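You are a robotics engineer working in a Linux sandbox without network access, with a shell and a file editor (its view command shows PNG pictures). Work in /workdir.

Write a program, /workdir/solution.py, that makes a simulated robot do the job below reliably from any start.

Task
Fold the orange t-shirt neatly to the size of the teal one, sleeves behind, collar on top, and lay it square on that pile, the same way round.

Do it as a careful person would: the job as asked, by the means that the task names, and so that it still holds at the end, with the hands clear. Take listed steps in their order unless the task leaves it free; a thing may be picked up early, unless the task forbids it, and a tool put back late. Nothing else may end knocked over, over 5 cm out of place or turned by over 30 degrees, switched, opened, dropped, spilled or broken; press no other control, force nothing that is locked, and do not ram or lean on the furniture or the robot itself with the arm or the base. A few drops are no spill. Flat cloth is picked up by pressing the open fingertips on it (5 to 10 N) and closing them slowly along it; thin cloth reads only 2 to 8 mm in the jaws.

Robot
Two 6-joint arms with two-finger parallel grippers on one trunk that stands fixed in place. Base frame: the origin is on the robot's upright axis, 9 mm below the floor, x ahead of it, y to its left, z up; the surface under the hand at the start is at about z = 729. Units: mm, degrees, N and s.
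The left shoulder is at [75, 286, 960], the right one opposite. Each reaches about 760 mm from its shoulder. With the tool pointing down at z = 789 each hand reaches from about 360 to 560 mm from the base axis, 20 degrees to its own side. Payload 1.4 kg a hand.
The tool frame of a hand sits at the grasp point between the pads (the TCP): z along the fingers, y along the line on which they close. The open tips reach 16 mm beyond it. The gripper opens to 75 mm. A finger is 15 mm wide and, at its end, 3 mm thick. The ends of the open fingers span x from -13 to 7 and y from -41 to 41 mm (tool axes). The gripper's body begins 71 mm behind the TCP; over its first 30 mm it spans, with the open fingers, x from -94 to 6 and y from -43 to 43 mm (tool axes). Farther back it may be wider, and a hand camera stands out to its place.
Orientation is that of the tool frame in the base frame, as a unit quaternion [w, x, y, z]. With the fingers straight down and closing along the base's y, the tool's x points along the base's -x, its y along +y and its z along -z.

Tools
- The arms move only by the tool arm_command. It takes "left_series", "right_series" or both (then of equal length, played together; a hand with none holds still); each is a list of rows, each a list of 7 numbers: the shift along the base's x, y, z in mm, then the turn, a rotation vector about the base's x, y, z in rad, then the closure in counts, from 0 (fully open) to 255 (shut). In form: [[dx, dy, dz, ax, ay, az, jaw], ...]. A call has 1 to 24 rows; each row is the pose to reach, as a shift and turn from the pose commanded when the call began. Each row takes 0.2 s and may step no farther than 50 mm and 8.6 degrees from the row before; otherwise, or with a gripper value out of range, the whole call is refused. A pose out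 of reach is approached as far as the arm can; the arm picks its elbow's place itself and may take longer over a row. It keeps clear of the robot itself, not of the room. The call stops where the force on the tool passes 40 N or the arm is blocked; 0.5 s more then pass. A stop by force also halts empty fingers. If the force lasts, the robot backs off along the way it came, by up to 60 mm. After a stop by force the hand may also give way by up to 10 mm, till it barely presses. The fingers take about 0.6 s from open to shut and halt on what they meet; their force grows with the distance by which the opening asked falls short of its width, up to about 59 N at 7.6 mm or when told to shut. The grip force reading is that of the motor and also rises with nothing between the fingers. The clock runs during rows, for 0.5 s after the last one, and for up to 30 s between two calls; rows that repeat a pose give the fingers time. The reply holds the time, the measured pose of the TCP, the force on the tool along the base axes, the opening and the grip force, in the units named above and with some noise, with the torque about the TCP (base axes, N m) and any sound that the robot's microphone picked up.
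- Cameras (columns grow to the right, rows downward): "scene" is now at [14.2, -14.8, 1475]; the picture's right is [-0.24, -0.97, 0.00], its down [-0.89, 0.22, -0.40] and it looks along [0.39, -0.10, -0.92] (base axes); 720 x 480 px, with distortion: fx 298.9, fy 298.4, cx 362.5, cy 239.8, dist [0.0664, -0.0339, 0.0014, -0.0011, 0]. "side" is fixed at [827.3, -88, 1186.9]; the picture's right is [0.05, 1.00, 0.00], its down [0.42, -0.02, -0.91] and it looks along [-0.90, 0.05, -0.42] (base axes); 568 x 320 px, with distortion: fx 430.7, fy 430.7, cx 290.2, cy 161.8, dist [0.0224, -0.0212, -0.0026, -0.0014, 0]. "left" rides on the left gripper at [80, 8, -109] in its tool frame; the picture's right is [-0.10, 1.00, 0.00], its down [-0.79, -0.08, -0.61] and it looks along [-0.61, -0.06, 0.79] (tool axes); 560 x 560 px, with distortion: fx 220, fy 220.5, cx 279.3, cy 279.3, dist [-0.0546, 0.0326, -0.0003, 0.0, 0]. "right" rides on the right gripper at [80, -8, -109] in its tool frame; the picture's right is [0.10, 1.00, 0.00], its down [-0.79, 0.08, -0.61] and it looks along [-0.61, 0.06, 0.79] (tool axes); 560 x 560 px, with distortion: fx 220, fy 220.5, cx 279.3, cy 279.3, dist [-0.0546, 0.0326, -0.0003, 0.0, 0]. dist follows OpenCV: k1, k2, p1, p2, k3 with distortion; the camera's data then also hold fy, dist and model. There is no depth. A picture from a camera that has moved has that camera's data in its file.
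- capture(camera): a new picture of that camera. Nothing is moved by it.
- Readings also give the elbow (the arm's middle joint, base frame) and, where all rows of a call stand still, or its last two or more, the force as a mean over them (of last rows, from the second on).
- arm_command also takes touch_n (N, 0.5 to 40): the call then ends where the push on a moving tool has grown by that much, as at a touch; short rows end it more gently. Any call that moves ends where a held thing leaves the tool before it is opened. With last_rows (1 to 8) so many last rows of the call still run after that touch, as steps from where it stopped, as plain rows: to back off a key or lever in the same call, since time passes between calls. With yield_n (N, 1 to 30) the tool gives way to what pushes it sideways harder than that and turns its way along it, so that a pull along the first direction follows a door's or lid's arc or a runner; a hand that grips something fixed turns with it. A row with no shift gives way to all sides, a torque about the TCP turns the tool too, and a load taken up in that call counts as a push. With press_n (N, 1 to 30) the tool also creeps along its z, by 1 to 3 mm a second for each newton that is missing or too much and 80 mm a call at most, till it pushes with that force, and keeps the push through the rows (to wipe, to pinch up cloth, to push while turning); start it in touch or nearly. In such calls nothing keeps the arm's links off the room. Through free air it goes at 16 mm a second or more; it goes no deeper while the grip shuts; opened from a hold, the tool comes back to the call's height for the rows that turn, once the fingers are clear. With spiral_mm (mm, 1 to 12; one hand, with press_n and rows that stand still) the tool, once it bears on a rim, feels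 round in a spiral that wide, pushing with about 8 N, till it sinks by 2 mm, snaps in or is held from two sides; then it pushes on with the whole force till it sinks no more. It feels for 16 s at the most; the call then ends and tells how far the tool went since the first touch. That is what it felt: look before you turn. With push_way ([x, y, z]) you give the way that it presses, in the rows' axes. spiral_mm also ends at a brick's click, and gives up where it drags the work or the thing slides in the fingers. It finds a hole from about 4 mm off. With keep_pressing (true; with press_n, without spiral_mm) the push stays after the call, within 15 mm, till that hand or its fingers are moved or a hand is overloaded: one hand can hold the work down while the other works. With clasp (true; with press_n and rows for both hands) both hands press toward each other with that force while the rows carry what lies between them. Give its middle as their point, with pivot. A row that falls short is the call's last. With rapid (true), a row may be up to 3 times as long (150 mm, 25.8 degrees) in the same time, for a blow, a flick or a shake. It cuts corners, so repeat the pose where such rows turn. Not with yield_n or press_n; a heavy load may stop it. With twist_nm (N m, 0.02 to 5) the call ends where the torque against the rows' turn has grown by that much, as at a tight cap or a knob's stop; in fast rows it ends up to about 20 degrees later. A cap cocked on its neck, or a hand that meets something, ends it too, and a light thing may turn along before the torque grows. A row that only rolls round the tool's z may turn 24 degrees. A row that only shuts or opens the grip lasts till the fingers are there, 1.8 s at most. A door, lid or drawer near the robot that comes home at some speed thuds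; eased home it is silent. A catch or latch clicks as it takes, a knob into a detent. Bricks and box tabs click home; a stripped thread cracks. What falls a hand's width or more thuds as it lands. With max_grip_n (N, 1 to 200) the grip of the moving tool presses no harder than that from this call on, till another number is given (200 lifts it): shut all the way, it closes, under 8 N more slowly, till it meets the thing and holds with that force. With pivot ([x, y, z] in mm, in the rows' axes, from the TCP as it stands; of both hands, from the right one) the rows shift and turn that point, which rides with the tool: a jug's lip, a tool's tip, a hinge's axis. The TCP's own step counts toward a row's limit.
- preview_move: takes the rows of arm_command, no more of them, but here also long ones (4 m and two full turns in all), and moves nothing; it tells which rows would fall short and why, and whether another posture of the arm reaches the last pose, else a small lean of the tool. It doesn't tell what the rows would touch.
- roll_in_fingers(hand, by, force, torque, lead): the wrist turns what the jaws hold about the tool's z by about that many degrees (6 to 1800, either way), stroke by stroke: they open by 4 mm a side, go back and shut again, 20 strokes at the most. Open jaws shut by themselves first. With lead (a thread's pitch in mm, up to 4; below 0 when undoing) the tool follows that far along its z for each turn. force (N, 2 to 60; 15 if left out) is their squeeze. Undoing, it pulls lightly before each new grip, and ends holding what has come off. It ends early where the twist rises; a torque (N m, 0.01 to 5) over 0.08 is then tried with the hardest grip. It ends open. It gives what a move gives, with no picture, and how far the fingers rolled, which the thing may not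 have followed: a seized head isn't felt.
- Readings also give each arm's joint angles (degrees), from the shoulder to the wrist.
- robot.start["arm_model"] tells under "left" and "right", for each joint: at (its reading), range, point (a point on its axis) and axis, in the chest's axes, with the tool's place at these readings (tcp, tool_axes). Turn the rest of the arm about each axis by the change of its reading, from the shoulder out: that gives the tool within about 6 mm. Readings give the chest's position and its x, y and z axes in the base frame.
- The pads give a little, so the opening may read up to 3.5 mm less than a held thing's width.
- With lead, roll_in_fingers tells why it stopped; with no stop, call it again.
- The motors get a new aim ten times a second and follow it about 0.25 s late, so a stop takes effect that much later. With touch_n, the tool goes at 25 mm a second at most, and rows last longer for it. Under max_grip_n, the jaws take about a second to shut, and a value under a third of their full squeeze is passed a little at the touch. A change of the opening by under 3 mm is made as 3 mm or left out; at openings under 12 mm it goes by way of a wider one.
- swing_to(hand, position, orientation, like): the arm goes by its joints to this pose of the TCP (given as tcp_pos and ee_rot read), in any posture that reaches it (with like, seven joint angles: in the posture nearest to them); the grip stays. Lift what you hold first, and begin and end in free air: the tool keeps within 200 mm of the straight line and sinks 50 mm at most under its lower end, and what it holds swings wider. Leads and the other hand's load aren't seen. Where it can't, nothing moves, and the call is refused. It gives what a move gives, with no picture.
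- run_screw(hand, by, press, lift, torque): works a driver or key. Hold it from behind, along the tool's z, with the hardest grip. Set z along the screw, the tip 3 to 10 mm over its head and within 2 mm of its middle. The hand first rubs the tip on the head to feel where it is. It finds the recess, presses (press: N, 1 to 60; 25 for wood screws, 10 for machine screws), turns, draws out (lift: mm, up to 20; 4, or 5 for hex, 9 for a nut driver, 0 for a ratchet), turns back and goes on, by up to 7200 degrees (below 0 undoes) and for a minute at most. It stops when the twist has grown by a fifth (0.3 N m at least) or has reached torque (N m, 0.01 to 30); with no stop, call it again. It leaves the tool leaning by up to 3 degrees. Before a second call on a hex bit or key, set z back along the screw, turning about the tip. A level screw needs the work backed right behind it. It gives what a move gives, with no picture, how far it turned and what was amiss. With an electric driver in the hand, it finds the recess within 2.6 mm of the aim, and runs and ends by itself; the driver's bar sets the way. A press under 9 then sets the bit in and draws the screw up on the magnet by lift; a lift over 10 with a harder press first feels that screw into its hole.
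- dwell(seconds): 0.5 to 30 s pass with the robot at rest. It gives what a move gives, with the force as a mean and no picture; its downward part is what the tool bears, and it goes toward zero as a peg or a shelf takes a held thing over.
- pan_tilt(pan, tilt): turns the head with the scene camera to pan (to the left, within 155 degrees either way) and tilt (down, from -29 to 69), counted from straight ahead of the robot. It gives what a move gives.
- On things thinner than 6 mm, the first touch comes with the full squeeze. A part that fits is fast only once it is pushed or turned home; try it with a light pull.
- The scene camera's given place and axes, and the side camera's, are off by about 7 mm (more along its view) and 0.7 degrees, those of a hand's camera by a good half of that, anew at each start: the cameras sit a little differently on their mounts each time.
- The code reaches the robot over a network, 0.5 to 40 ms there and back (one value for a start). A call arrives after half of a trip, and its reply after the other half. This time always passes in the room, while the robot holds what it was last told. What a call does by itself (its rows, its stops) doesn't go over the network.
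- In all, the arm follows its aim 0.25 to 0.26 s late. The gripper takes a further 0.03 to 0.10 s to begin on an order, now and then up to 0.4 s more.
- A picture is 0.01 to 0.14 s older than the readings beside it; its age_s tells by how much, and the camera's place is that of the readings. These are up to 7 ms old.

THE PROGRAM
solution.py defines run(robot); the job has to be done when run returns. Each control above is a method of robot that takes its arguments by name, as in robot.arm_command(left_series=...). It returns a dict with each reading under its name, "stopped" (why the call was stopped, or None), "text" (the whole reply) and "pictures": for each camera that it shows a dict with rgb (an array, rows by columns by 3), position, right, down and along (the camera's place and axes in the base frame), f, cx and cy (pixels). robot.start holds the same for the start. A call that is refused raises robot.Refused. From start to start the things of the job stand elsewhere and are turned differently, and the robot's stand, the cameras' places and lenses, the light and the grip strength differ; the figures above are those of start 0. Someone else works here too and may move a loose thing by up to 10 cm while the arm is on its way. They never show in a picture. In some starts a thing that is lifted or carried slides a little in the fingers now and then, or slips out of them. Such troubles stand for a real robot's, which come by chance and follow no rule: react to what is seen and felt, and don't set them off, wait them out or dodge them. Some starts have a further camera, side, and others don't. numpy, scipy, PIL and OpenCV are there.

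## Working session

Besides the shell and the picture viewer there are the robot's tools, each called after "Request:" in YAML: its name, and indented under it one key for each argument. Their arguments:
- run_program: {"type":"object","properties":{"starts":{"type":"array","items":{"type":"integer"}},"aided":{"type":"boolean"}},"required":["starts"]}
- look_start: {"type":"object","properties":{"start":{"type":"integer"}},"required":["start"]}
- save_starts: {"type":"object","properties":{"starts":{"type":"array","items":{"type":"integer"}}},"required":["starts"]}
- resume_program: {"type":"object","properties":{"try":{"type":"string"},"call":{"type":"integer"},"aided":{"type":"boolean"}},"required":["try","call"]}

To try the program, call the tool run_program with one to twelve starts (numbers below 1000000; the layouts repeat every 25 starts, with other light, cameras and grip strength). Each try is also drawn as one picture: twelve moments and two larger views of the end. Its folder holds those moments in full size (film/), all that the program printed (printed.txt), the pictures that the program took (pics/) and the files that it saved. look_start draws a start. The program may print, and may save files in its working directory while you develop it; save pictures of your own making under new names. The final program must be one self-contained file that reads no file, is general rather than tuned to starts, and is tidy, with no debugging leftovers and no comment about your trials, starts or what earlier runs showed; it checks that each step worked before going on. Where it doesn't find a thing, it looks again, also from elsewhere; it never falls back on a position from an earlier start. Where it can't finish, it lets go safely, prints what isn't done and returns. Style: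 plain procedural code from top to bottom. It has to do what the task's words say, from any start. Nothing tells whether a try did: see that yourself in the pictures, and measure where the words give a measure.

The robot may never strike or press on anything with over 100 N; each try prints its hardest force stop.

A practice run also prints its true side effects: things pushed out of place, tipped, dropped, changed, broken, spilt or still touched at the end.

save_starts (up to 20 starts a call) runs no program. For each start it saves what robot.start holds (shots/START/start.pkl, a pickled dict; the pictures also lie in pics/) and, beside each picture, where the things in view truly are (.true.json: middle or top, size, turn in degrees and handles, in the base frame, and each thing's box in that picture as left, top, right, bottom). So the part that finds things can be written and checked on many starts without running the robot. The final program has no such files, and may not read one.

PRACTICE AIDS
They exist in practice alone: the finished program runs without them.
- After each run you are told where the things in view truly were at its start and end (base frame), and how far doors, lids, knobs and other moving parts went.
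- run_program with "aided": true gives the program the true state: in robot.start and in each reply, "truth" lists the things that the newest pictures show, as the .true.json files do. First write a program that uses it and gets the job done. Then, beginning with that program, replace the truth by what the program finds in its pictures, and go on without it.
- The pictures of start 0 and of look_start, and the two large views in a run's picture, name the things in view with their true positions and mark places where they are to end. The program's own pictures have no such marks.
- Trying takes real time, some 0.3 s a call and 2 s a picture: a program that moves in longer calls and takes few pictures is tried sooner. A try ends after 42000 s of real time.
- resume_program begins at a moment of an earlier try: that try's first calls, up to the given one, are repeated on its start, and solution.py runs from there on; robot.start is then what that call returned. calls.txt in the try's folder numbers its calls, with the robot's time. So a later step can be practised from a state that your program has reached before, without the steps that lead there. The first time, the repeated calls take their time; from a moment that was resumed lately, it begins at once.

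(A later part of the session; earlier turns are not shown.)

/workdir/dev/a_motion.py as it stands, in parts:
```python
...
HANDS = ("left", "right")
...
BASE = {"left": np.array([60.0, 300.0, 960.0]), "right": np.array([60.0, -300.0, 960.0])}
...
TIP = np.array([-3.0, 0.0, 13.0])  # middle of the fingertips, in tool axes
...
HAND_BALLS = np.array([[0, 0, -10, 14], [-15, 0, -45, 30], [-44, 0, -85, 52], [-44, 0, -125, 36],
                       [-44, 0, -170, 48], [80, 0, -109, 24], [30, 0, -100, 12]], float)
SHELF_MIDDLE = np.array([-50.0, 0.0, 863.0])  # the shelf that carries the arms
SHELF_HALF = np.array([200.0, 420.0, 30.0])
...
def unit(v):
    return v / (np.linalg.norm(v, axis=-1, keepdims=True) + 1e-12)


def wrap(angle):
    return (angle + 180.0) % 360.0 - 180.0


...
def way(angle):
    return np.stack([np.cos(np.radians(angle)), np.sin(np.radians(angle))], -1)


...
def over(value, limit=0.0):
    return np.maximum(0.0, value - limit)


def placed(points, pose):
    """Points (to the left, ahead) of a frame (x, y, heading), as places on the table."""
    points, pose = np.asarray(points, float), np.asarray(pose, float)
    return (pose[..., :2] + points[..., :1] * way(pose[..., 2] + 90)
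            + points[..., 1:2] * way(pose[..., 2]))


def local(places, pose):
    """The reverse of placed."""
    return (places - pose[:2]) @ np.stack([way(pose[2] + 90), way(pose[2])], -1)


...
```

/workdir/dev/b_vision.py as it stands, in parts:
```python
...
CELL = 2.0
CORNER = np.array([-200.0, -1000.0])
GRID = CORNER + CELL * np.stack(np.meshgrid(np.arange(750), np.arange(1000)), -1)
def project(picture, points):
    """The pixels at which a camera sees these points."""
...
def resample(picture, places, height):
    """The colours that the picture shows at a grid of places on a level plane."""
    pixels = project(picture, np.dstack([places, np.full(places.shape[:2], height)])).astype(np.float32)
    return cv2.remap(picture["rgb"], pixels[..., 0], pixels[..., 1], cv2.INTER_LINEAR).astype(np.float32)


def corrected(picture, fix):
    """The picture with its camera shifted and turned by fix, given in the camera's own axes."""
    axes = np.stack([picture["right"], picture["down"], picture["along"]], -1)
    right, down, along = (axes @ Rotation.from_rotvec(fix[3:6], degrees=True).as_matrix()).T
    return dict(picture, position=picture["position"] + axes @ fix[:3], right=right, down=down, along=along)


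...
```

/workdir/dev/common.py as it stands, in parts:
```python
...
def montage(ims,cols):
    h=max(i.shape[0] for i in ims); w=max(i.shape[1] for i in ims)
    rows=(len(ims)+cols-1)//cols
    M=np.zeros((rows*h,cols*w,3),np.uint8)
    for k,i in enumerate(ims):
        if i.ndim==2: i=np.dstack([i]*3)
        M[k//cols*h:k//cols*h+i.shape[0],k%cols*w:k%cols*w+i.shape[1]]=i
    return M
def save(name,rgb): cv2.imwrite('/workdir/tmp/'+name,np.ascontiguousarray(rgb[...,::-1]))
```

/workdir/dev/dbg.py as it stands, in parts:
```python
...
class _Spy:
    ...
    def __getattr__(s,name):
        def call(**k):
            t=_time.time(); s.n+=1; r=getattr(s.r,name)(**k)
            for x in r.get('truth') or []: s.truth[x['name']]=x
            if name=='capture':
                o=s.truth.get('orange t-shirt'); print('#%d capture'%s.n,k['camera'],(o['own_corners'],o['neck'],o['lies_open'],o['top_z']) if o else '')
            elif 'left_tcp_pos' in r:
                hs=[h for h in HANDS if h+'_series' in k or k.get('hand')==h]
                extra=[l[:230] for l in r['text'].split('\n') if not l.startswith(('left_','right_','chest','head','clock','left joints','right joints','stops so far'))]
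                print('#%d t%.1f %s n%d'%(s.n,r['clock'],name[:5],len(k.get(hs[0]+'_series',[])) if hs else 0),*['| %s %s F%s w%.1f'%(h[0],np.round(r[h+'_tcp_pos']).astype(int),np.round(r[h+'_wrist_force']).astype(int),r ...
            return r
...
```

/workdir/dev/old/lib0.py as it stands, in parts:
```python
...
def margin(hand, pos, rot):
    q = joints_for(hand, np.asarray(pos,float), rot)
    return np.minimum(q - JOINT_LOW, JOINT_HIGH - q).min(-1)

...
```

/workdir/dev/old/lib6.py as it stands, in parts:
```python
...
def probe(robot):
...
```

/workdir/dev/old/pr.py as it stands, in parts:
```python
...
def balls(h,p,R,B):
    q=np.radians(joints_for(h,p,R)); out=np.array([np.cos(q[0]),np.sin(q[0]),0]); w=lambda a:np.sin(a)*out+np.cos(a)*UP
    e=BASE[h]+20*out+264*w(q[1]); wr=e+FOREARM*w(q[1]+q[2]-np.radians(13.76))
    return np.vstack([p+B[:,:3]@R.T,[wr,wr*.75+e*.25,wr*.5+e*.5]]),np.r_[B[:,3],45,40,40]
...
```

Request:
run_program:
  starts: [0,1,2,4,8,9,13,15,16,17,19,24]
  aided: true

```text
start 0: the program ran to its end; ended at 24 s after 318 calls; force stops 0; side effects: none; picture: runs/015_start0/film.png
truly, at the start (base frame, mm): orange t-shirt middle [343.0, -12.0, 759.0], its own corners (two of the hem, then the upper outer ends) [[311.0, -31.0, 731.0], [359.0, -30.0, 731.0], [416.0, -67.0, 730.0], [294.0, 70.0, 730.0]], the middle of its top edge [391.0, 31.0, 730.0], 20% lying open; folded teal t-shirt middle [385.0, -482.0, 760.0], turned -90.0 degrees; folded blue t-shirt middle [383.0, -479.0, 739.0], turned -93.0 degrees
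truly, at the end (base frame, mm): orange t-shirt middle [343.0, -12.0, 759.0], its own corners (two of the hem, then the upper outer ends) [[311.0, -31.0, 731.0], [359.0, -30.0, 731.0], [416.0, -67.0, 730.0], [294.0, 70.0, 730.0]], the middle of its top edge [391.0, 31.0, 730.0], 20% lying open; folded teal t-shirt middle [385.0, -482.0, 760.0], turned -90.0 degrees; folded blue t-shirt middle [383.0, -479.0, 739.0], turned -93.0 degrees

start 1: the program ran to its end; ended at 15 s after 17 calls; force stops 0; side effects: none; picture: runs/015_start1/film.png
truly, at the start (base frame, mm): orange t-shirt middle [417.0, 59.0, 755.0], its own corners (two of the hem, then the upper outer ends) [[392.0, 86.0, 727.0], [403.0, 39.0, 727.0], [379.0, -24.0, 726.0], [488.0, 123.0, 726.0]], the middle of its top edge [470.0, 20.0, 727.0], 21% lying open; folded teal t-shirt middle [266.0, -283.0, 757.0], turned -121.0 degrees; folded blue t-shirt middle [271.0, -276.0, 735.0], turned -123.0 degrees
truly, at the end (base frame, mm): orange t-shirt middle [417.0, 59.0, 755.0], its own corners (two of the hem, then the upper outer ends) [[392.0, 86.0, 727.0], [403.0, 39.0, 727.0], [379.0, -24.0, 726.0], [488.0, 123.0, 726.0]], the middle of its top edge [470.0, 20.0, 727.0], 21% lying open; folded teal t-shirt middle [266.0, -283.0, 757.0], turned -121.0 degrees; folded blue t-shirt middle [271.0, -276.0, 735.0], turned -123.0 degrees

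start 2: the program ran to its end; ended at 16 s after 17 calls; force stops 0; side effects: none; picture: runs/015_start2/film.png
truly, at the start (base frame, mm): orange t-shirt middle [523.0, 119.0, 754.0], its own corners (two of the hem, then the upper outer ends) [[490.0, 136.0, 726.0], [515.0, 96.0, 726.0], [512.0, 28.0, 725.0], [569.0, 202.0, 725.0]], the middle of its top edge [585.0, 99.0, 726.0], 21% lying open; folded teal t-shirt middle [357.0, -204.0, 756.0], turned -132.0 degrees; folded blue t-shirt middle [355.0, -203.0, 734.0], turned -135.0 degrees
truly, at the end (base frame, mm): orange t-shirt middle [523.0, 119.0, 754.0], its own corners (two of the hem, then the upper outer ends) [[490.0, 136.0, 726.0], [515.0, 96.0, 726.0], [512.0, 28.0, 725.0], [569.0, 202.0, 725.0]], the middle of its top edge [585.0, 99.0, 726.0], 21% lying open; folded teal t-shirt middle [357.0, -204.0, 756.0], turned -132.0 degrees; folded blue t-shirt middle [355.0, -203.0, 734.0], turned -135.0 degrees

start 4: the program ran to its end; ended at 16 s after 17 calls; force stops 0; side effects: none; picture: runs/015_start4/film.png
truly, at the start (base frame, mm): orange t-shirt middle [403.0, -93.0, 752.0], its own corners (two of the hem, then the upper outer ends) [[369.0, -105.0, 723.0], [415.0, -114.0, 723.0], [464.0, -161.0, 723.0], [373.0, -3.0, 723.0]], the middle of its top edge [460.0, -60.0, 723.0], 21% lying open
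truly, at the end (base frame, mm): orange t-shirt middle [403.0, -93.0, 752.0], its own corners (two of the hem, then the upper outer ends) [[369.0, -105.0, 723.0], [415.0, -114.0, 723.0], [464.0, -161.0, 723.0], [373.0, -3.0, 723.0]], the middle of its top edge [460.0, -60.0, 723.0], 21% lying open; folded teal t-shirt middle [494.0, -526.0, 753.0], turned -108.0 degrees; folded blue t-shirt middle [492.0, -520.0, 732.0], turned -110.0 degrees

start 8: the program ran to its end; ended at 15 s after 17 calls; force stops 0; side effects: none; picture: runs/015_start8/film.png
truly, at the start (base frame, mm): orange t-shirt middle [364.0, -25.0, 748.0], its own corners (two of the hem, then the upper outer ends) [[332.0, -7.0, 720.0], [356.0, -48.0, 720.0], [352.0, -115.0, 719.0], [413.0, 57.0, 719.0]], the middle of its top edge [426.0, -46.0, 720.0], 20% lying open; folded teal t-shirt middle [150.0, -403.0, 749.0], turned -121.0 degrees; folded blue t-shirt middle [155.0, -396.0, 728.0], turned -123.0 degrees
truly, at the end (base frame, mm): orange t-shirt middle [364.0, -25.0, 748.0], its own corners (two of the hem, then the upper outer ends) [[332.0, -7.0, 720.0], [356.0, -48.0, 720.0], [352.0, -115.0, 719.0], [413.0, 57.0, 719.0]], the middle of its top edge [426.0, -46.0, 720.0], 20% lying open; folded teal t-shirt middle [150.0, -403.0, 749.0], turned -121.0 degrees; folded blue t-shirt middle [155.0, -396.0, 728.0], turned -123.0 degrees

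start 9: the program ran to its end; ended at 16 s after 17 calls; force stops 0; side effects: none; picture: runs/015_start9/film.png
truly, at the start (base frame, mm): orange t-shirt middle [504.0, 80.0, 748.0], its own corners (two of the hem, then the upper outer ends) [[478.0, 106.0, 720.0], [489.0, 60.0, 720.0], [466.0, -3.0, 719.0], [573.0, 145.0, 719.0]], the middle of its top edge [557.0, 42.0, 720.0], 21% lying open; folded teal t-shirt middle [261.0, -183.0, 749.0], turned -136.0 degrees; folded blue t-shirt middle [262.0, -180.0, 728.0], turned -138.0 degrees
truly, at the end (base frame, mm): orange t-shirt middle [504.0, 80.0, 748.0], its own corners (two of the hem, then the upper outer ends) [[478.0, 106.0, 720.0], [489.0, 60.0, 720.0], [466.0, -3.0, 719.0], [573.0, 145.0, 719.0]], the middle of its top edge [557.0, 42.0, 720.0], 21% lying open; folded teal t-shirt middle [261.0, -183.0, 749.0], turned -136.0 degrees

start 13: the program ran to its end; ended at 15 s after 17 calls; force stops 0; side effects: none; picture: runs/015_start13/film.png
truly, at the start (base frame, mm): orange t-shirt middle [502.0, 3.0, 746.0], its own corners (two of the hem, then the upper outer ends) [[478.0, 32.0, 717.0], [486.0, -15.0, 717.0], [458.0, -77.0, 717.0], [576.0, 63.0, 717.0]], the middle of its top edge [552.0, -39.0, 717.0], 21% lying open; folded teal t-shirt middle [207.0, -337.0, 747.0], turned -104.0 degrees; folded blue t-shirt middle [203.0, -335.0, 726.0], turned -106.0 degrees
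truly, at the end (base frame, mm): orange t-shirt middle [502.0, 3.0, 746.0], its own corners (two of the hem, then the upper outer ends) [[478.0, 32.0, 717.0], [486.0, -15.0, 717.0], [458.0, -77.0, 717.0], [576.0, 63.0, 717.0]], the middle of its top edge [552.0, -39.0, 717.0], 21% lying open; folded teal t-shirt middle [207.0, -337.0, 747.0], turned -104.0 degrees; folded blue t-shirt middle [203.0, -335.0, 726.0], turned -106.0 degrees

start 15: the program ran to its end; ended at 16 s after 17 calls; force stops 0; side effects: none; picture: runs/015_start15/film.png
truly, at the start (base frame, mm): orange t-shirt middle [423.0, -165.0, 747.0], its own corners (two of the hem, then the upper outer ends) [[391.0, -181.0, 718.0], [438.0, -184.0, 718.0], [492.0, -225.0, 718.0], [382.0, -79.0, 718.0]], the middle of its top edge [476.0, -125.0, 718.0], 21% lying open; folded teal t-shirt middle [515.0, -638.0, 748.0], turned -61.0 degrees; folded blue t-shirt middle [510.0, -639.0, 727.0], turned -63.0 degrees
truly, at the end (base frame, mm): orange t-shirt middle [423.0, -165.0, 747.0], its own corners (two of the hem, then the upper outer ends) [[391.0, -181.0, 718.0], [438.0, -184.0, 718.0], [492.0, -225.0, 718.0], [382.0, -79.0, 718.0]], the middle of its top edge [476.0, -125.0, 718.0], 21% lying open; folded teal t-shirt middle [515.0, -638.0, 748.0], turned -61.0 degrees; folded blue t-shirt middle [510.0, -639.0, 727.0], turned -63.0 degrees

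start 16: the program ran to its end; ended at 16 s after 17 calls; force stops 0; side effects: none; picture: runs/015_start16/film.png
truly, at the start (base frame, mm): orange t-shirt middle [381.0, 139.0, 742.0], its own corners (two of the hem, then the upper outer ends) [[349.0, 122.0, 713.0], [396.0, 119.0, 713.0], [451.0, 79.0, 713.0], [338.0, 224.0, 713.0]], the middle of its top edge [433.0, 179.0, 713.0], 21% lying open
truly, at the end (base frame, mm): orange t-shirt middle [381.0, 139.0, 742.0], its own corners (two of the hem, then the upper outer ends) [[349.0, 122.0, 713.0], [396.0, 119.0, 713.0], [451.0, 79.0, 713.0], [338.0, 224.0, 713.0]], the middle of its top edge [433.0, 179.0, 713.0], 21% lying open

start 17: the program ran to its end; ended at 15 s after 17 calls; force stops 0; side effects: none; picture: runs/015_start17/film.png
truly, at the start (base frame, mm): orange t-shirt middle [589.0, 38.0, 744.0], its own corners (two of the hem, then the upper outer ends) [[559.0, 58.0, 716.0], [580.0, 16.0, 716.0], [571.0, -51.0, 715.0], [643.0, 117.0, 715.0]], the middle of its top edge [649.0, 13.0, 716.0], 21% lying open; folded teal t-shirt middle [313.0, -201.0, 745.0], turned -160.0 degrees; folded blue t-shirt middle [318.0, -193.0, 724.0], turned -163.0 degrees
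truly, at the end (base frame, mm): orange t-shirt middle [589.0, 38.0, 744.0], its own corners (two of the hem, then the upper outer ends) [[559.0, 58.0, 716.0], [580.0, 16.0, 716.0], [571.0, -51.0, 715.0], [643.0, 117.0, 715.0]], the middle of its top edge [649.0, 13.0, 716.0], 21% lying open; folded teal t-shirt middle [313.0, -201.0, 745.0], turned -160.0 degrees

start 19: the program ran to its end; ended at 16 s after 17 calls; force stops 0; side effects: none; picture: runs/015_start19/film.png
truly, at the start (base frame, mm): orange t-shirt middle [437.0, 367.0, 751.0], its own corners (two of the hem, then the upper outer ends) [[419.0, 335.0, 722.0], [460.0, 359.0, 722.0], [527.0, 356.0, 722.0], [354.0, 415.0, 722.0]], the middle of its top edge [458.0, 429.0, 722.0], 21% lying open
truly, at the end (base frame, mm): orange t-shirt middle [437.0, 367.0, 751.0], its own corners (two of the hem, then the upper outer ends) [[419.0, 335.0, 722.0], [460.0, 359.0, 722.0], [527.0, 356.0, 722.0], [354.0, 415.0, 722.0]], the middle of its top edge [458.0, 429.0, 722.0], 21% lying open

start 24: the program ran to its end; ended at 16 s after 17 calls; force stops 0; side effects: none; picture: runs/015_start24/film.png
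truly, at the start (base frame, mm): orange t-shirt middle [428.0, -93.0, 750.0], its own corners (two of the hem, then the upper outer ends) [[402.0, -67.0, 722.0], [413.0, -113.0, 722.0], [390.0, -176.0, 721.0], [497.0, -28.0, 721.0]], the middle of its top edge [480.0, -131.0, 722.0], 21% lying open; folded teal t-shirt middle [262.0, -382.0, 751.0], turned -126.0 degrees; folded blue t-shirt middle [266.0, -377.0, 730.0], turned -129.0 degrees
truly, at the end (base frame, mm): orange t-shirt middle [428.0, -93.0, 750.0], its own corners (two of the hem, then the upper outer ends) [[402.0, -67.0, 722.0], [413.0, -113.0, 722.0], [390.0, -176.0, 721.0], [497.0, -28.0, 721.0]], the middle of its top edge [480.0, -131.0, 722.0], 21% lying open; folded teal t-shirt middle [262.0, -382.0, 751.0], turned -126.0 degrees; folded blue t-shirt middle [266.0, -377.0, 730.0], turned -129.0 degrees
```

```bash
cd /workdir/dev; cat > S.py <<'E'
import glob,pickle,json,sys
from common import montage,save,loadpic
for f in sorted(glob.glob('/workdir/dev/[a-d]_*.py')): exec(compile(open(f).read(),f,'exec'))
np.set_printoptions(precision=1,suppress=True,linewidth=200)
def surveys():
    for d in sorted(glob.glob('/workdir/runs/015_*'),key=lambda d:int(d.split('start')[1])):
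        s=pickle.load(open(d+'/survey.pkl','rb')); s['n']=int(d.split('start')[1]); s['T']={t['name']:t for t in s['truth']}
        s['table']=s['T']['orange t-shirt']['own_corners'][2][2]-1; s['p']=corrected(s['pic'],s['fix']); yield s
def upright(im,sc=1): return cv2.resize(np.ascontiguousarray(im.transpose(1,0,2)[::-1,::-1]).clip(0,255).astype(np.uint8),None,fx=sc,fy=sc,interpolation=cv2.INTER_AREA)
def cells(P): return np.round((np.asarray(P)-CORNER)/CELL).astype(np.int32)
def label(im,t): cv2.putText(im,str(t),(3,14),0,0.5,(255,255,0),3); cv2.putText(im,str(t),(3,14),0,0.5,(0,0,0),1); return im
E
cat > v1.py <<'E'
from S import *
ims=[]
for s in surveys():
    print(s['n'],s['fix'],np.array([x[1][2] for x in s['S']]),list(s['T'])[1:2])
    ims.append(label(upright(resample(s['p'],GRID,s['table']),.4),s['n']))
save('m.png',montage(ims,4))
E
python3 v1.py; cat ../runs/015_start16/log.txt | cut -c1-200
```

```text
0 [11.8 -2.  17.7 -0.2 -1.  -0.3  0.1 -0.7] [2.3 2.2 2.5 2.  2.6 2.3 2.  1.9 2.6 2.4 2.1 1.8] ['folded teal t-shirt']
1 [ 11.5  -4.1 -10.   -0.1   0.2   0.6   1.4   2.4] [2.1 2.  1.8 2.1 2.2 2.2 1.7 1.9 1.1 2.  2.4 2.1] ['folded teal t-shirt']
2 [-1.1 -1.7  1.7  0.1  0.   0.1  1.1  6.6] [2.3 2.3 1.1 2.3 2.3 2.3 1.6 1.9 2.6 1.9 1.5 2.1] ['folded teal t-shirt']
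4 [ 7.4 -2.3  6.4 -0.1 -0.9 -0.6  1.3  0.4] [2.  2.  2.3 2.3 2.3 2.3 2.1 2.  2.1 1.6 2.3 1.8] ['folded teal t-shirt']
8 [-1.8 -4.9 -5.4 -0.1 -0.7 -0.  -0.1  2.4] [3.1 3.1 2.8 3.1 3.4 3.  3.6 3.4 3.9 2.7 2.6 2.4] ['folded teal t-shirt']
9 [-15.    0.7 -11.2  -1.    1.    0.3  -0.8   0.5] [2.3 2.6 2.  2.7 2.5 2.5 1.8 2.1 3.1 2.6 2.1 2.3] ['folded teal t-shirt']
13 [-0.1 -0.2 17.4  0.1 -0.7  0.3  0.3 -3.9] [2.9 3.  2.8 2.5 3.5 2.9 1.6 2.3 3.5 3.4 2.4 2.1] ['folded teal t-shirt']
15 [20.4  2.5  3.  -0.6 -1.2  0.4 -1.5 -0.1] [3.1 1.4 3.1 2.9 3.2 3.2 3.4 3.3 3.6 2.5 2.3 2. ] ['folded teal t-shirt']
16 [  9.4   2.7 -15.4  -1.    0.5  -0.    0.    2.4] [2.1 1.7 2.3 1.1 2.4 2.  2.  1.2 1.2 1.8 2.1 2.1] []
17 [ 4.2  1.6 -5.4 -0.4  1.3  0.4  0.1  0.9] [2.4 2.4 2.3 3.  2.4 2.7 1.8 2.1 2.9 2.5 2.2 2.6] ['folded teal t-shirt']
19 [-1.3  3.   5.6 -0.5 -0.1  0.2 -0.2  0.4] [3.9 2.4 1.6 2.3 3.7 2.4 2.8 2.9 3.7 1.4 2.2 1.5] []
24 [  4.9   0.9 -10.   -1.   -0.8   0.2   0.6  -0.4] [2.4 2.5 2.3 2.6 2.5 2.4 2.2 2.1 2.6 1.4 2.2 2.3] ['folded teal t-shirt']
#1 t1.4 pan_t n0
#2 t4.1 arm_c n11 | l [187 540 996] F[2 0 0] w75.0 | r [ 187 -537  999] F[ 3 -4  2] w75.0
#3 t5.6 arm_c n5 | l [400 480 888] F[-6 -2 -2] w75.0 | r [ 400 -478  888] F[-4  2  1] w75.0
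#4 capture scene ([[349.0, 122.0, 713.0], [396.0, 119.0, 713.0], [451.0, 79.0, 713.0], [338.0, 224.0, 713.0]], [433.0, 179.0, 713.0], 0.21, 814.0)
#5 t7.2 arm_c n5 | l [331 329 884] F[-1  0  0] w75.0 | r [ 331 -330  884] F[3 0 0] w75.0
#6 capture scene ([[349.0, 122.0, 713.0], [396.0, 119.0, 713.0], [451.0, 79.0, 713.0], [338.0, 224.0, 713.0]], [433.0, 179.0, 713.0], 0.21, 814.0)
#7 t9.1 arm_c n7 | l [520 280 890] F[3 0 0] w75.0 | r [ 522 -281  889] F[-10   0  -2] w75.0
#8 capture scene ([[349.0, 122.0, 713.0], [396.0, 119.0, 713.0], [451.0, 79.0, 713.0], [338.0, 224.0, 713.0]], [433.0, 179.0, 713.0], 0.21, 814.0)
#9 t10.3 arm_c n3 | l [456  98 881] F[ 7 -3  1] w75.0 | r [458 -98 881] F[9 5 1] w75.0
#10 capture scene ([[349.0, 122.0, 713.0], [396.0, 119.0, 713.0], [451.0, 79.0, 713.0], [338.0, 224.0, 713.0]], [433.0, 179.0, 713.0], 0.21, 814.0)
#11 t11.8 arm_c n5 | l [303 132 898] F[ 5 -3  0] w75.0 | r [ 301 -131  898] F[6 2 1] w75.0
#12 capture scene ([[349.0, 122.0, 713.0], [396.0, 119.0, 713.0], [451.0, 79.0, 713.0], [338.0, 224.0, 713.0]], [433.0, 179.0, 713.0], 0.21, 814.0)
#13 t13.0 arm_c n3 | l [ 396  149 1002] F[-5  2 -2] w75.0 | r [ 400 -150 1001] F[-3 -1 -2] w75.0
#14 capture scene ([[349.0, 122.0, 713.0], [396.0, 119.0, 713.0], [451.0, 79.0, 713.0], [338.0, 224.0, 713.0]], [433.0, 179.0, 713.0], 0.21, 814.0)
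#15 t15.2 arm_c n8 | l [187 542 996] F[0 0 0] w75.0 | r [ 187 -543  995] F[ 2 -2  2] w75.0
#16 t15.9 swing n0 | l [187 541 996] F[1 2 1] w75.0
#17 capture scene ([[349.0, 122.0, 713.0], [396.0, 119.0, 713.0], [451.0, 79.0, 713.0], [338.0, 224.0, 713.0]], [433.0, 179.0, 713.0], 0.21, 814.0)
```

View /workdir/tmp/m.png

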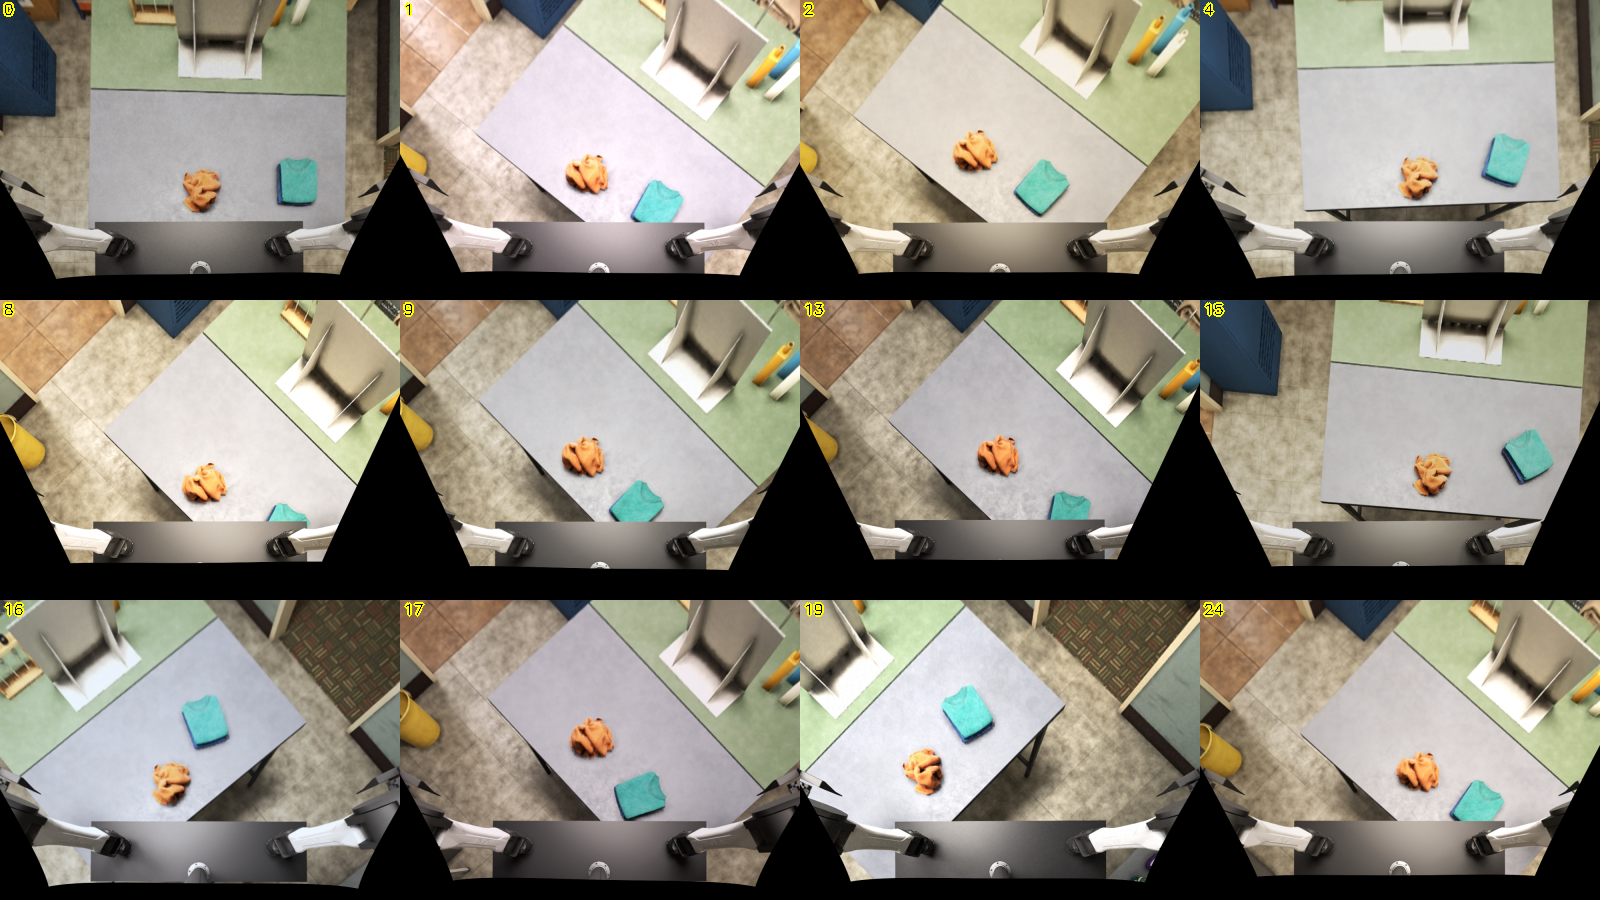

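```bash
cd /workdir/dev; cat >> b_vision.py <<'E'


def is_orange(rgb):
    red, green, blue = np.moveaxis(rgb, -1, 0)
    return (red - blue > 0.2 * (red + blue + 20)) & (red > 1.08 * green)


def is_teal(rgb):
    red, green, blue = np.moveaxis(rgb, -1, 0)
    return (green - red > 0.12 * (green + red + 20)) & (abs(green - blue) < 0.55 * (green - red)) & (green > 90)


def behind_shelf(picture, places, height):
    """Which places the shelf hides from the scene camera, with a margin."""
    eye = picture["position"]
    share = (eye[2] - SHELF_MIDDLE[2] - SHELF_HALF[2]) / (eye[2] - height)
    return (abs(eye[:2] + share * (places - eye[:2]) - SHELF_MIDDLE[:2]) < SHELF_HALF[:2] + 10).all(-1)


def largest_outline(mask, least_area):
    contours = cv2.findContours(mask.astype(np.uint8), cv2.RETR_EXTERNAL, cv2.CHAIN_APPROX_NONE)[0]
    contours = [c for c in contours if cv2.contourArea(c) * CELL ** 2 > least_area]
    return CORNER + CELL * max(contours, key=cv2.contourArea)[:, 0] if contours else None


def distance_to(points, polygon):
    """How far each point is from the polygon's edge."""
    edges = np.roll(polygon, -1, 0) - polygon
    offsets = points[:, None] - polygon
    share = np.clip((offsets * edges).sum(-1) / ((edges ** 2).sum(-1) + 1e-9), 0, 1)
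    return np.linalg.norm(offsets - share[..., None] * edges, axis=-1).min(1)


def outside_box(places, pose, size):
    """How far places lie outside a rectangle about a pose; negative inside it."""
    beyond = abs(local(places, pose)) - np.asarray(size) / 2
    return np.linalg.norm(over(beyond), axis=-1) - over(-beyond.max(-1))


def mirrored(half):
    half = np.array(half, float)
    return np.vstack([half, half[::-1] * [-1, 1]])


TABLE_SIZE = (1275.0, 700.0)
PILE_HEIGHT = 42.0
PILE_SIZE = np.array([184.0, 222.0])
FOLDED_SHAPE = mirrored([(45, -111), (84, -107), (90, -40), (90, 78), (84, 88), (62, 95), (51, 106), (40, 97), (15, 93)])


def find_pile(job, picture):
    """The pile's pose (its middle and the heading of its collar), or None."""
    height = job["table_z"] + PILE_HEIGHT - 3
    outline = largest_outline(is_teal(resample(picture, GRID, height)), 4000)
    if outline is None:
        return None
    edge = outline[~behind_shelf(picture, outline, height)][::2]
    fits = [least_squares(lambda pose: distance_to(local(edge, pose), FOLDED_SHAPE), np.r_[middle, angle],
                          loss="cauchy", f_scale=3, max_nfev=30)
            for angle in range(0, 360, 30) for middle in (edge.mean(0), edge.mean(0) - 60 * way(angle))]
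    best = min(fits, key=lambda fit: fit.cost)
    return np.r_[best.x[:2], wrap(best.x[2])] if np.percentile(best.fun, 80) < 6 else None


def find_table(job, picture):
    """The pose of the table-sized rectangle round the pile whose sides show best as edges."""
    steps = 8.0 * np.arange(-160, 161)
    offsets = np.stack(np.meshgrid(steps, steps, indexing="ij"), -1)
    half_long, half_short = (round(size / 16) for size in TABLE_SIZE)
    holds_pile = outside_box(offsets, np.zeros(3), TABLE_SIZE) < -80
    blurred = dict(picture, rgb=cv2.GaussianBlur(picture["rgb"], (0, 0), 1.5))
    best_score, best_pose = -1.0, None
    for angle in np.arange(-90, 90, 1.5):
        places = placed(offsets, np.r_[job["pile"][:2], angle])
        view = resample(blurred, places, job["table_z"])
        seen = ndimage.minimum_filter(view.any(-1) & ~behind_shelf(picture, places, job["table_z"]), 7)
        slopes = np.gradient(np.log(view + 20), axis=(0, 1))
        ends = ndimage.uniform_filter1d(seen * np.minimum(abs(slopes[0]).max(-1), 0.06), 2 * half_short, 1)
        sides = ndimage.uniform_filter1d(seen * np.minimum(abs(slopes[1]).max(-1), 0.06), 2 * half_long, 0)
        score = holds_pile * sum(np.roll(ends, s * half_long, 0) + 2 * np.roll(sides, s * half_short, 1)
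                                 for s in (1, -1))
        if score.max() > best_score:
            best_score, best_pose = score.max(), np.r_[places.reshape(-1, 2)[score.argmax()], angle]
    return best_pose
E
cat > v1.py <<'E'
from S import *
import time
ims=[]; acc=[]
for s in surveys():
    job={'table_z':s['table']}; t=time.time(); job['pile']=find_pile(job,s['p']); t1=time.time(); job['table']=find_table(job,s['p'])
    pickle.dump(job,open(f"/workdir/runs/015_start{s['n']}/job.pkl",'wb'))
    T=s['T'].get('folded teal t-shirt'); 
    e=largest_outline(is_teal(resample(s['p'],GRID,s['table']+39)),4000); acc.append(local(e[~behind_shelf(s['p'],e,s['table']+39)],job['pile']))
    print(s['n'],job['pile'],(local(job['pile'][:2],np.r_[T['centre'][:2],T['yaw']+90]),round(job['pile'][2]-T['yaw']-90,1)) if T else '',job['table'],'%.1f %.1f'%(t1-t,time.time()-t1))
    im=resample(s['p'],GRID,s['table'])
    cv2.polylines(im,[cells(placed(FOLDED_SHAPE,job['pile'])),cells(placed(mirrored([(1,-1),(1,1)])*TABLE_SIZE/2,job['table']))],True,(255,0,0),2)
    ims.append(label(upright(im,.3),s['n']))
im=np.full((225,300,3),255,np.uint8)
for u,v in np.vstack(acc): cv2.circle(im,(int(150-u*.95),int(110-v*.95)),0,(0,0,0))
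cv2.polylines(im,[np.int32([150,110]-FOLDED_SHAPE*.95)],True,(255,0,0)); ims.append(im)
save('m.png',montage(ims,5))
E
python3 v1.py; cat > v2.py <<'E'
from S import *
import re,collections
D=pickle.load(open('../runs/015_start0/probe.pkl','rb')); B=[]
print(collections.Counter(re.sub(r'.*\(row \d+: ([^;]*);.*',r'\1',t) for _,_,t in D).most_common())
for P,R,t in D:
    m=re.search(r"\(row (\d+): the arm would meet the robot's body; short by ([\d.]+)",t)
    if m and int(m[1])>1: B.append((P[int(m[1])-1]+[float(m[2]),0,0],R))
P=np.array([b[0] for b in B]); R=np.array([b[1] for b in B])
def room(balls):
    c=P[:,None]+np.einsum('nij,kj->nki',R,balls[:,:3]); return (np.linalg.norm(over(abs(c-SHELF_MIDDLE)-SHELF_HALF),axis=-1)-balls[:,3])
r=room(HAND_BALLS); print(len(B),np.percentile(r.min(1),[0,5,25,50,75,95,100]))
for k in range(7):
    m=r.argmin(1)==k
    if m.any(): print(k,m.sum(),np.percentile(r[m,k],[0,10,50,90,100]))
tx=(P+R@TIP); lean=np.degrees(np.arcsin(-R[:,0,2]))
for a in range(-20,65,10):
    m=(abs(lean-a)<5)&(abs(R[:,1,0])>.9)&(tx[:,2]<800)
    if m.any(): print(a,np.sort(tx[m,0]).round())
E
python3 v2.py
```

```text
[("the arm would meet the robot's body", 300)]
300 [-24.  -24.   -5.8   5.4  15.8  23.3  32.1]
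0 25 [12.  14.9 19.1 24.2 29.2]
1 21 [12.6 14.  20.4 26.4 32.1]
2 126 [-20.  -11.    5.2  19.7  25.8]
4 1 [10.9 10.9 10.9 10.9 10.9]
5 126 [-24.  -24.   -3.5  15.5  25.7]
6 1 [10.5 10.5 10.5 10.5 10.5]
-20 [220. 227.]
-10 [199. 199. 207. 208. 208. 215. 218. 221. 221. 251. 252.]
0 [190. 190. 193. 195. 199. 199. 199. 200. 200. 201. 205. 205. 207. 207. 207. 237.]
10 [174. 175. 178. 180. 181. 185. 185. 185. 186. 190. 193. 194. 195. 196. 204. 204. 215.]
20 [165. 169. 171. 172. 172. 172. 173. 173. 174. 175. 177. 178. 180. 182. 186. 186. 193. 194. 203.]
30 [158. 160. 160. 160. 163. 164. 165. 166. 166. 166. 169. 169. 170. 170. 171. 171. 184.]
40 [153. 156. 158. 159. 160. 162. 162. 165. 166. 167. 167. 169.]Traceback (most recent call last):
  File "/workdir/dev/v1.py", line 5, in <module>
    job={'table_z':s['table']}; t=time.time(); job['pile']=find_pile(job,s['p']); t1=time.time(); job['table']=find_table(job,s['p'])
                                                                                                               ~~~~~~~~~~^^^^^^^^^^^^
  File "/workdir/dev/b_vision.py", line 151, in find_table
    places = placed(offsets, np.r_[job["pile"][:2], angle])
                                   ~~~~~~~~~~~^^^^
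TypeError: 'NoneType' object is not subscriptable
```

View /workdir/tmp/m.png

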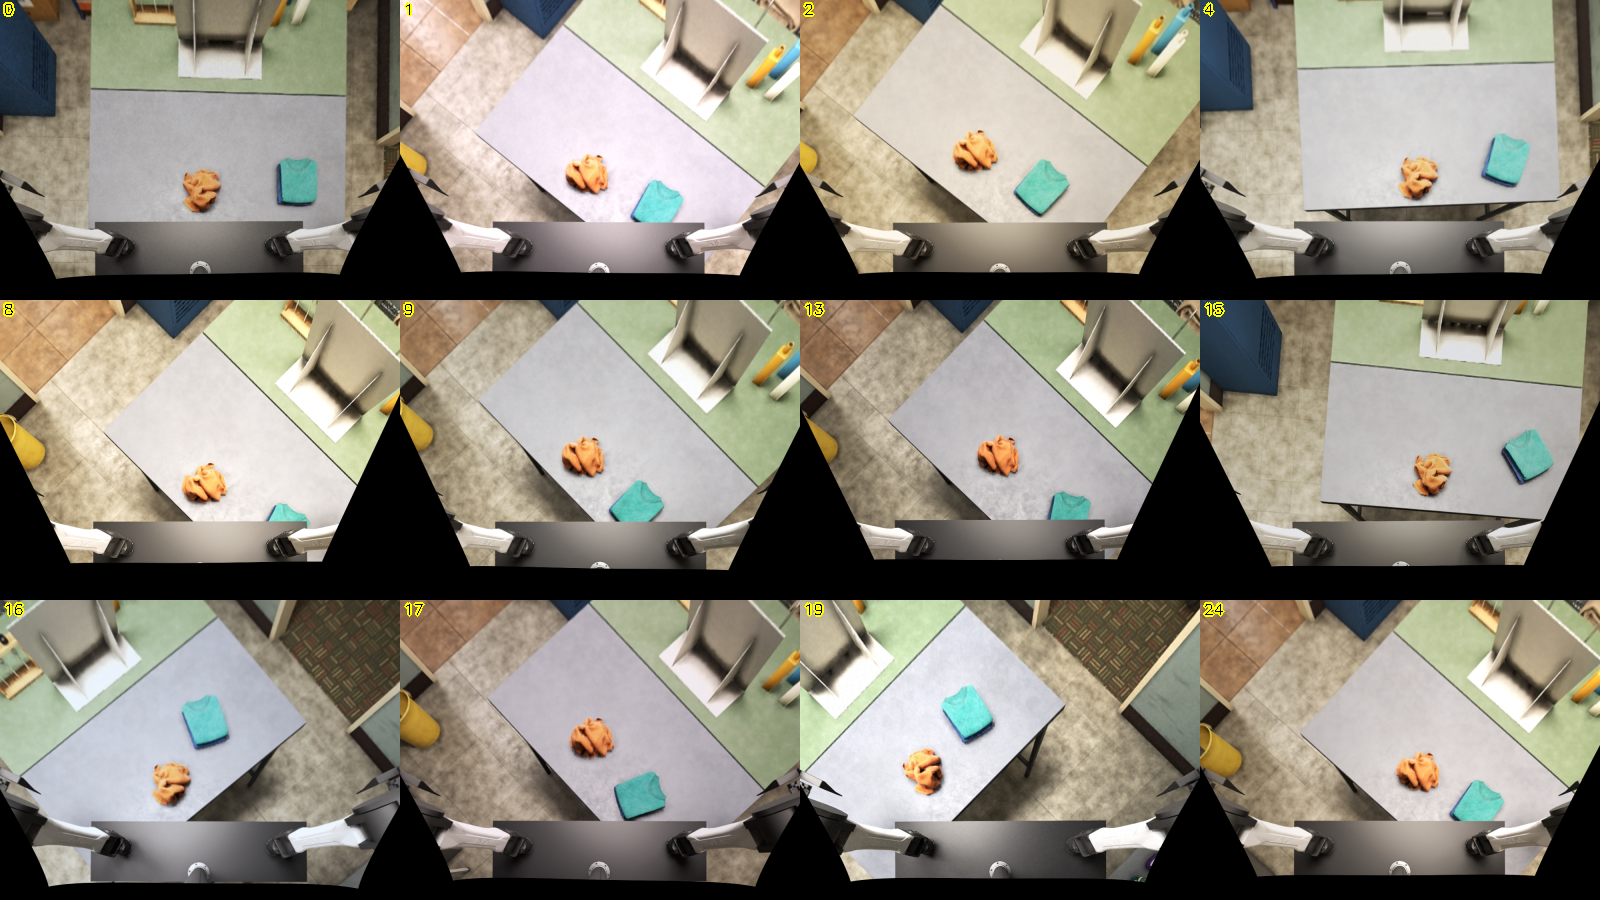

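```bash
cd /workdir/dev; echo "import os
if os.path.exists('/workdir/tmp/m.png'): os.remove('/workdir/tmp/m.png')" >> S.py; cat > v2.py <<'E'
from S import *
for s in surveys():
    v=resample(s['p'],GRID,s['table']+39); e=largest_outline(is_teal(v),4000); T=s['T'].get('folded teal t-shirt')
    c=cells(np.array(T['centre'][:2])+70*way(T['yaw']+90)) if T else cells(e.mean(0))
    print(s['n'],e.mean(0),np.round(cv2.minAreaRect(e.astype(np.float32))[1]),v[c[1],c[0]],s['p']['position'])
E
python3 v2.py
```

```text
0 [ 375.8 -469.4] [214. 174.] [ 86. 167. 156.] [  35.2  -11.7 1468. ]
1 [ 264.6 -276.9] [179. 215.] [129. 223. 220.] [  23.2  -11.4 1493.1]
2 [ 350.3 -203.5] [181. 220.] [122. 203. 179.] [  27.1    1.2 1481.9]
4 [ 480.8 -512.3] [174. 214.] [118. 197. 186.] [  29.9   -7.6 1478.1]
8 [ 207.  -426.8] [196.  94.] [134. 233. 216.] [  26.1    1.8 1489.5]
9 [ 262.3 -180.1] [180. 218.] [ 94. 187. 173.] [  18.6   15.  1491.9]
13 [ 247.6 -331.2] [178. 142.] [ 89. 183. 170.] [  33.5    0.1 1467.4]
15 [ 500.6 -617.3] [211. 170.] [ 96. 171. 157.] [  24.   -20.4 1478.5]
16 [665.6 -28.3] [214. 177.] [110. 204. 205.] [  14.7   -9.4 1494.5]
17 [ 306.9 -195.8] [180. 217.] [ 82. 164. 159.] [  20.6   -4.2 1486.3]
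19 [706.  154.1] [216. 180.] [121. 236. 228.] [  24.9    1.3 1476.1]
24 [ 265.5 -374.7] [179. 214.] [110. 204. 188.] [  18.8   -5.1 1490.6]
```

```bash
cd /workdir/dev; cat > v2.py <<'E'
from S import *
acc=[]
for s in surveys():
    T=s['T'].get('folded teal t-shirt')
    if not T: continue
    out=[]
    for p in (s['p'],s['pic']):
        z=s['table']+34; e=largest_outline(is_teal(resample(p,GRID,z)),4000); e=e[~behind_shelf(p,e,z)]
        t=np.r_[T['centre'][:2],T['yaw']+90]
        f=least_squares(lambda x:distance_to(local(e,x)/(1+x[3]/100),FOLDED_SHAPE),np.r_[t,0],loss='soft_l1',f_scale=2)
        out+=[f.x[:3]-t,round(f.x[3],1),round(np.percentile(f.fun,80),1)]
        if p is s['p']: acc.append(local(e,f.x)/(1+f.x[3]/100)); out+=['|']
    print(s['n'],t,*out,s['fix'][[2,6,7]])
im=np.full((520,440,3),255,np.uint8)
for u,v in np.vstack(acc): cv2.circle(im,(int(220-u*2),int(260-v*2)),0,(0,0,0))
cv2.polylines(im,[np.int32([220,260]-FOLDED_SHAPE*2)],True,(255,0,0)); save('m.png',im)
E
python3 v2.py
```

```text
0 [ 385. -482.    0.] [0.3 8.2 1. ] -3.5 3.5 | [-3.2 -9.   0.1] 0.1 3.1 [17.7  0.1 -0.7]
1 [ 266. -283.  -31.] [-3.7 -1.   1.7] -1.5 2.0 | [-0.7 14.3  2.3] -2.6 2.1 [-10.    1.4   2.4]
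2 [ 357. -204.  -42.] [-1.7 -3.5  0.3] 1.0 2.3 | [-4.8 -4.4  0.5] 0.9 2.3 [1.7 1.1 6.6]
4 [ 494. -526.  -18.] [-4.5  8.1  0.9] -3.0 3.3 | [-10.9  -5.1  -0.1] -1.3 3.2 [6.4 1.3 0.4]
8 [ 150. -403.  -31.] [ 7.1 -5.5  1.5] -4.7 1.2 | [ -0.5 -14.9   1.4] -1.5 1.6 [-5.4 -0.1  2.4]
9 [ 261. -183.  -46.] [-2.7 -1.4  1.6] -0.3 1.6 | [18.6 -2.   1.6] -2.9 7.2 [-11.2  -0.8   0.5]
13 [ 207. -337.  -14.] [14.1  3.6  1.8] -6.1 32.5 | [  5.9 -16.3   2. ] -0.9 1.7 [17.4  0.3 -3.9]
15 [ 515. -638.   29.] [-4.2 18.   1.8] -5.1 5.4 | [18.3  0.8  1.8] -1.0 4.1 [ 3.  -1.5 -0.1]
17 [ 313. -201.  -70.] [-0.9 -0.5 -0. ] -0.6 3.1 | [ 9.8 21.5  0.7] -1.4 2.8 [-5.4  0.1  0.9]
24 [ 262. -382.  -36.] [-0.4  0.5  1.2] -1.9 1.7 | [20.6 -8.2  0.5] -2.8 7.8 [-10.    0.6  -0.4]
```

View /workdir/tmp/m.png

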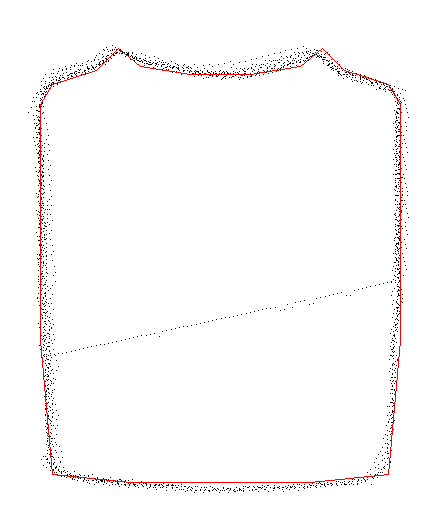

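```bash
cd /workdir/dev; sed -i 's/SHELF_HALF\[:2\] + 10/SHELF_HALF[:2] + 22/' b_vision.py; cat > v2.py <<'E'
from S import *
SS=list(surveys())
def trial(sig,tipz=15,show=False):
  E=[];F=[]
  for s in SS:
    T=s['T'].get('folded teal t-shirt')
    tips=np.array([a[0]+a[1]@[5,a[2]*39,tipz] for a,r in s['S']]); px=np.array([r[1] for a,r in s['S']]); hi=np.arange(12)%2
    rad=unit(tips[:,:2]-np.array([BASE[HANDS[i]][:2] for i in hi])); tan=rad[:,::-1]*[-1,1]
    def res(f):
        o=f[6:].reshape(2,2)[hi]; d=np.c_[rad*o[:,:1]+tan*o[:,1:],np.zeros(12)]
        return np.r_[(project(corrected(s['pic'],f),tips+d)-px).ravel(),f/sig]
    r=least_squares(res,np.zeros(10),loss='soft_l1'); p=corrected(s['pic'],r.x); F.append(np.r_[r.x,np.abs(r.fun[:24]).mean()*10])
    if not T: continue
    z=s['table']+34; e=largest_outline(is_teal(resample(p,GRID,z)),4000); e=e[~behind_shelf(p,e,z)]
    t=np.r_[T['centre'][:2],T['yaw']+90]
    f=least_squares(lambda x:distance_to(local(e,x)/(1+x[3]/100),FOLDED_SHAPE),np.r_[t,0],loss='soft_l1',f_scale=2)
    E.append(np.r_[f.x[:3]-t,f.x[3]])
    if show: print(s['n'],E[-1],F[-1])
  print(sig,tipz,'mean',np.mean(E,0),'sd',np.std(E,0),'fixmean',np.mean(F,0))
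trial([6,6,10,.6,.6,.6,3,3,3,3],show=True)
trial([6,6,8,.5,.5,.5,6,6,6,6],show=True)
trial([6,6,3,.5,.5,.5,6,6,6,6])
E
python3 v2.py
```

```text
0 [ 3.8  6.9  1.  -2.9] [ 9.3 -2.8 16.9 -0.2 -0.9 -0.5 -0.2  0.5  2.9  0.6  4.5]
1 [-3.4  0.7  1.7 -1.8] [ 10.8  -3.8 -10.2  -0.2   0.    0.4  -1.3   4.6  -1.6   0.5  14.9]
2 [-7.3 -0.7  0.2 -0.4] [ 0.2  1.8  9.4 -0.  -0.1  0.2 -5.2  1.9 -9.5 -0.7 10.7]
4 [-1.7  7.8  1.3 -2.7] [ 7.3 -2.8  5.4 -0.2 -0.9 -0.9 -1.2  0.8  0.  -0.2  9.1]
8 [ 5.5 -3.3  1.3 -4.4] [-1.3 -3.3 -1.8 -0.1 -0.7  0.  -2.3 -0.2 -2.8 -0.6  6.2]
9 [-3.7 -1.5  1.3 -0.5] [-13.9   0.7 -10.7  -1.    1.    0.5   0.1  -0.5  -1.5  -0.7   6.7]
13 [13.8 -0.1  2.  -2.9] [-1.1 -2.5  9.7  0.1 -0.7  0.1  4.   1.6  5.3  0.2 14.4]
15 [ 1.8 13.3  1.9 -3.9] [13.   1.8  3.1 -0.6 -0.7  0.2 -1.8  0.4  5.5 -0.   7.5]
17 [-1.8 -0.1  0.5 -0.7] [ 4.2  1.7 -4.6 -0.5  1.2  0.4 -0.9  0.7 -1.   0.2  7.4]
24 [ 1.5  2.3  1.3 -2.1] [ 3.2  1.2 -8.1 -1.  -0.9 -0.1 -1.6  0.5  0.7  3.3  8.7]
[6, 6, 10, 0.6, 0.6, 0.6, 3, 3, 3, 3] 15 mean [ 0.9  2.5  1.3 -2.2] sd [5.6 4.9 0.6 1.3] fixmean [ 3.3 -0.1  0.3 -0.4 -0.2  0.  -1.1  0.9 -0.4  0.2  8.9]
0 [ 5.7  6.6  1.1 -2.5] [ 6.7 -3.1 16.2 -0.1 -0.8 -0.7 -0.6  2.1  4.9  1.4  4.4]
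1 [-3.5  2.5  2.  -1.7] [  9.1  -2.7 -11.9  -0.2  -0.1   0.2  -3.5   7.8  -1.2   2.9  14.5]
2 [-8.6 -0.2  0.3 -0.5] [ -0.    2.5   8.9  -0.1  -0.1   0.2  -6.7   2.2 -10.7  -0.1  10.3]
4 [-0.8  7.7  1.4 -2.4] [ 5.9 -2.4  4.8 -0.2 -0.9 -1.  -2.2  1.6  0.4  0.3  9.2]
8 [ 4.6 -3.1  1.5 -4.6] [-1.3 -2.3 -1.2 -0.1 -0.6  0.1 -3.2 -1.1 -4.1 -0.5  5.9]
9 [-4.2 -2.   1.1 -0.7] [-11.5   1.8 -10.3  -0.9   0.9   0.7   0.6  -1.8  -2.9  -1.3   6.9]
13 [15.2 -0.8  2.  -2.4] [-2.5 -4.3  7.7  0.1 -0.7  0.1  5.3  3.8  7.7 -0.3 13.8]
15 [ 5.5 12.2  2.1 -3.3] [ 9.2  2.2  2.5 -0.5 -0.6 -0.1 -3.1  2.   7.5  1.1  7.5]
17 [-1.8  0.8  0.3 -0.9] [ 4.1  2.7 -4.  -0.4  1.2  0.3 -1.7  1.  -1.3  1.1  7.5]
24 [ 2.5  4.8  1.5 -2.3] [ 0.8  2.8 -6.2 -1.  -0.9 -0.2 -4.   1.6  1.   6.5  8.4]
[6, 6, 8, 0.5, 0.5, 0.5, 6, 6, 6, 6] 15 mean [ 1.5  2.8  1.3 -2.1] sd [6.4 4.6 0.6 1.2] fixmean [ 2.3  0.6  0.2 -0.4 -0.2 -0.  -2.1  1.7 -0.3  1.1  8.8]
[6, 6, 3, 0.5, 0.5, 0.5, 6, 6, 6, 6] 15 mean [ 1.8  2.7  1.3 -2.2] sd [6.3 4.3 0.6 1.2] fixmean [ 2.3  0.7  0.5 -0.4 -0.2 -0.  -2.2  1.6 -0.3  1.2  9. ]
```

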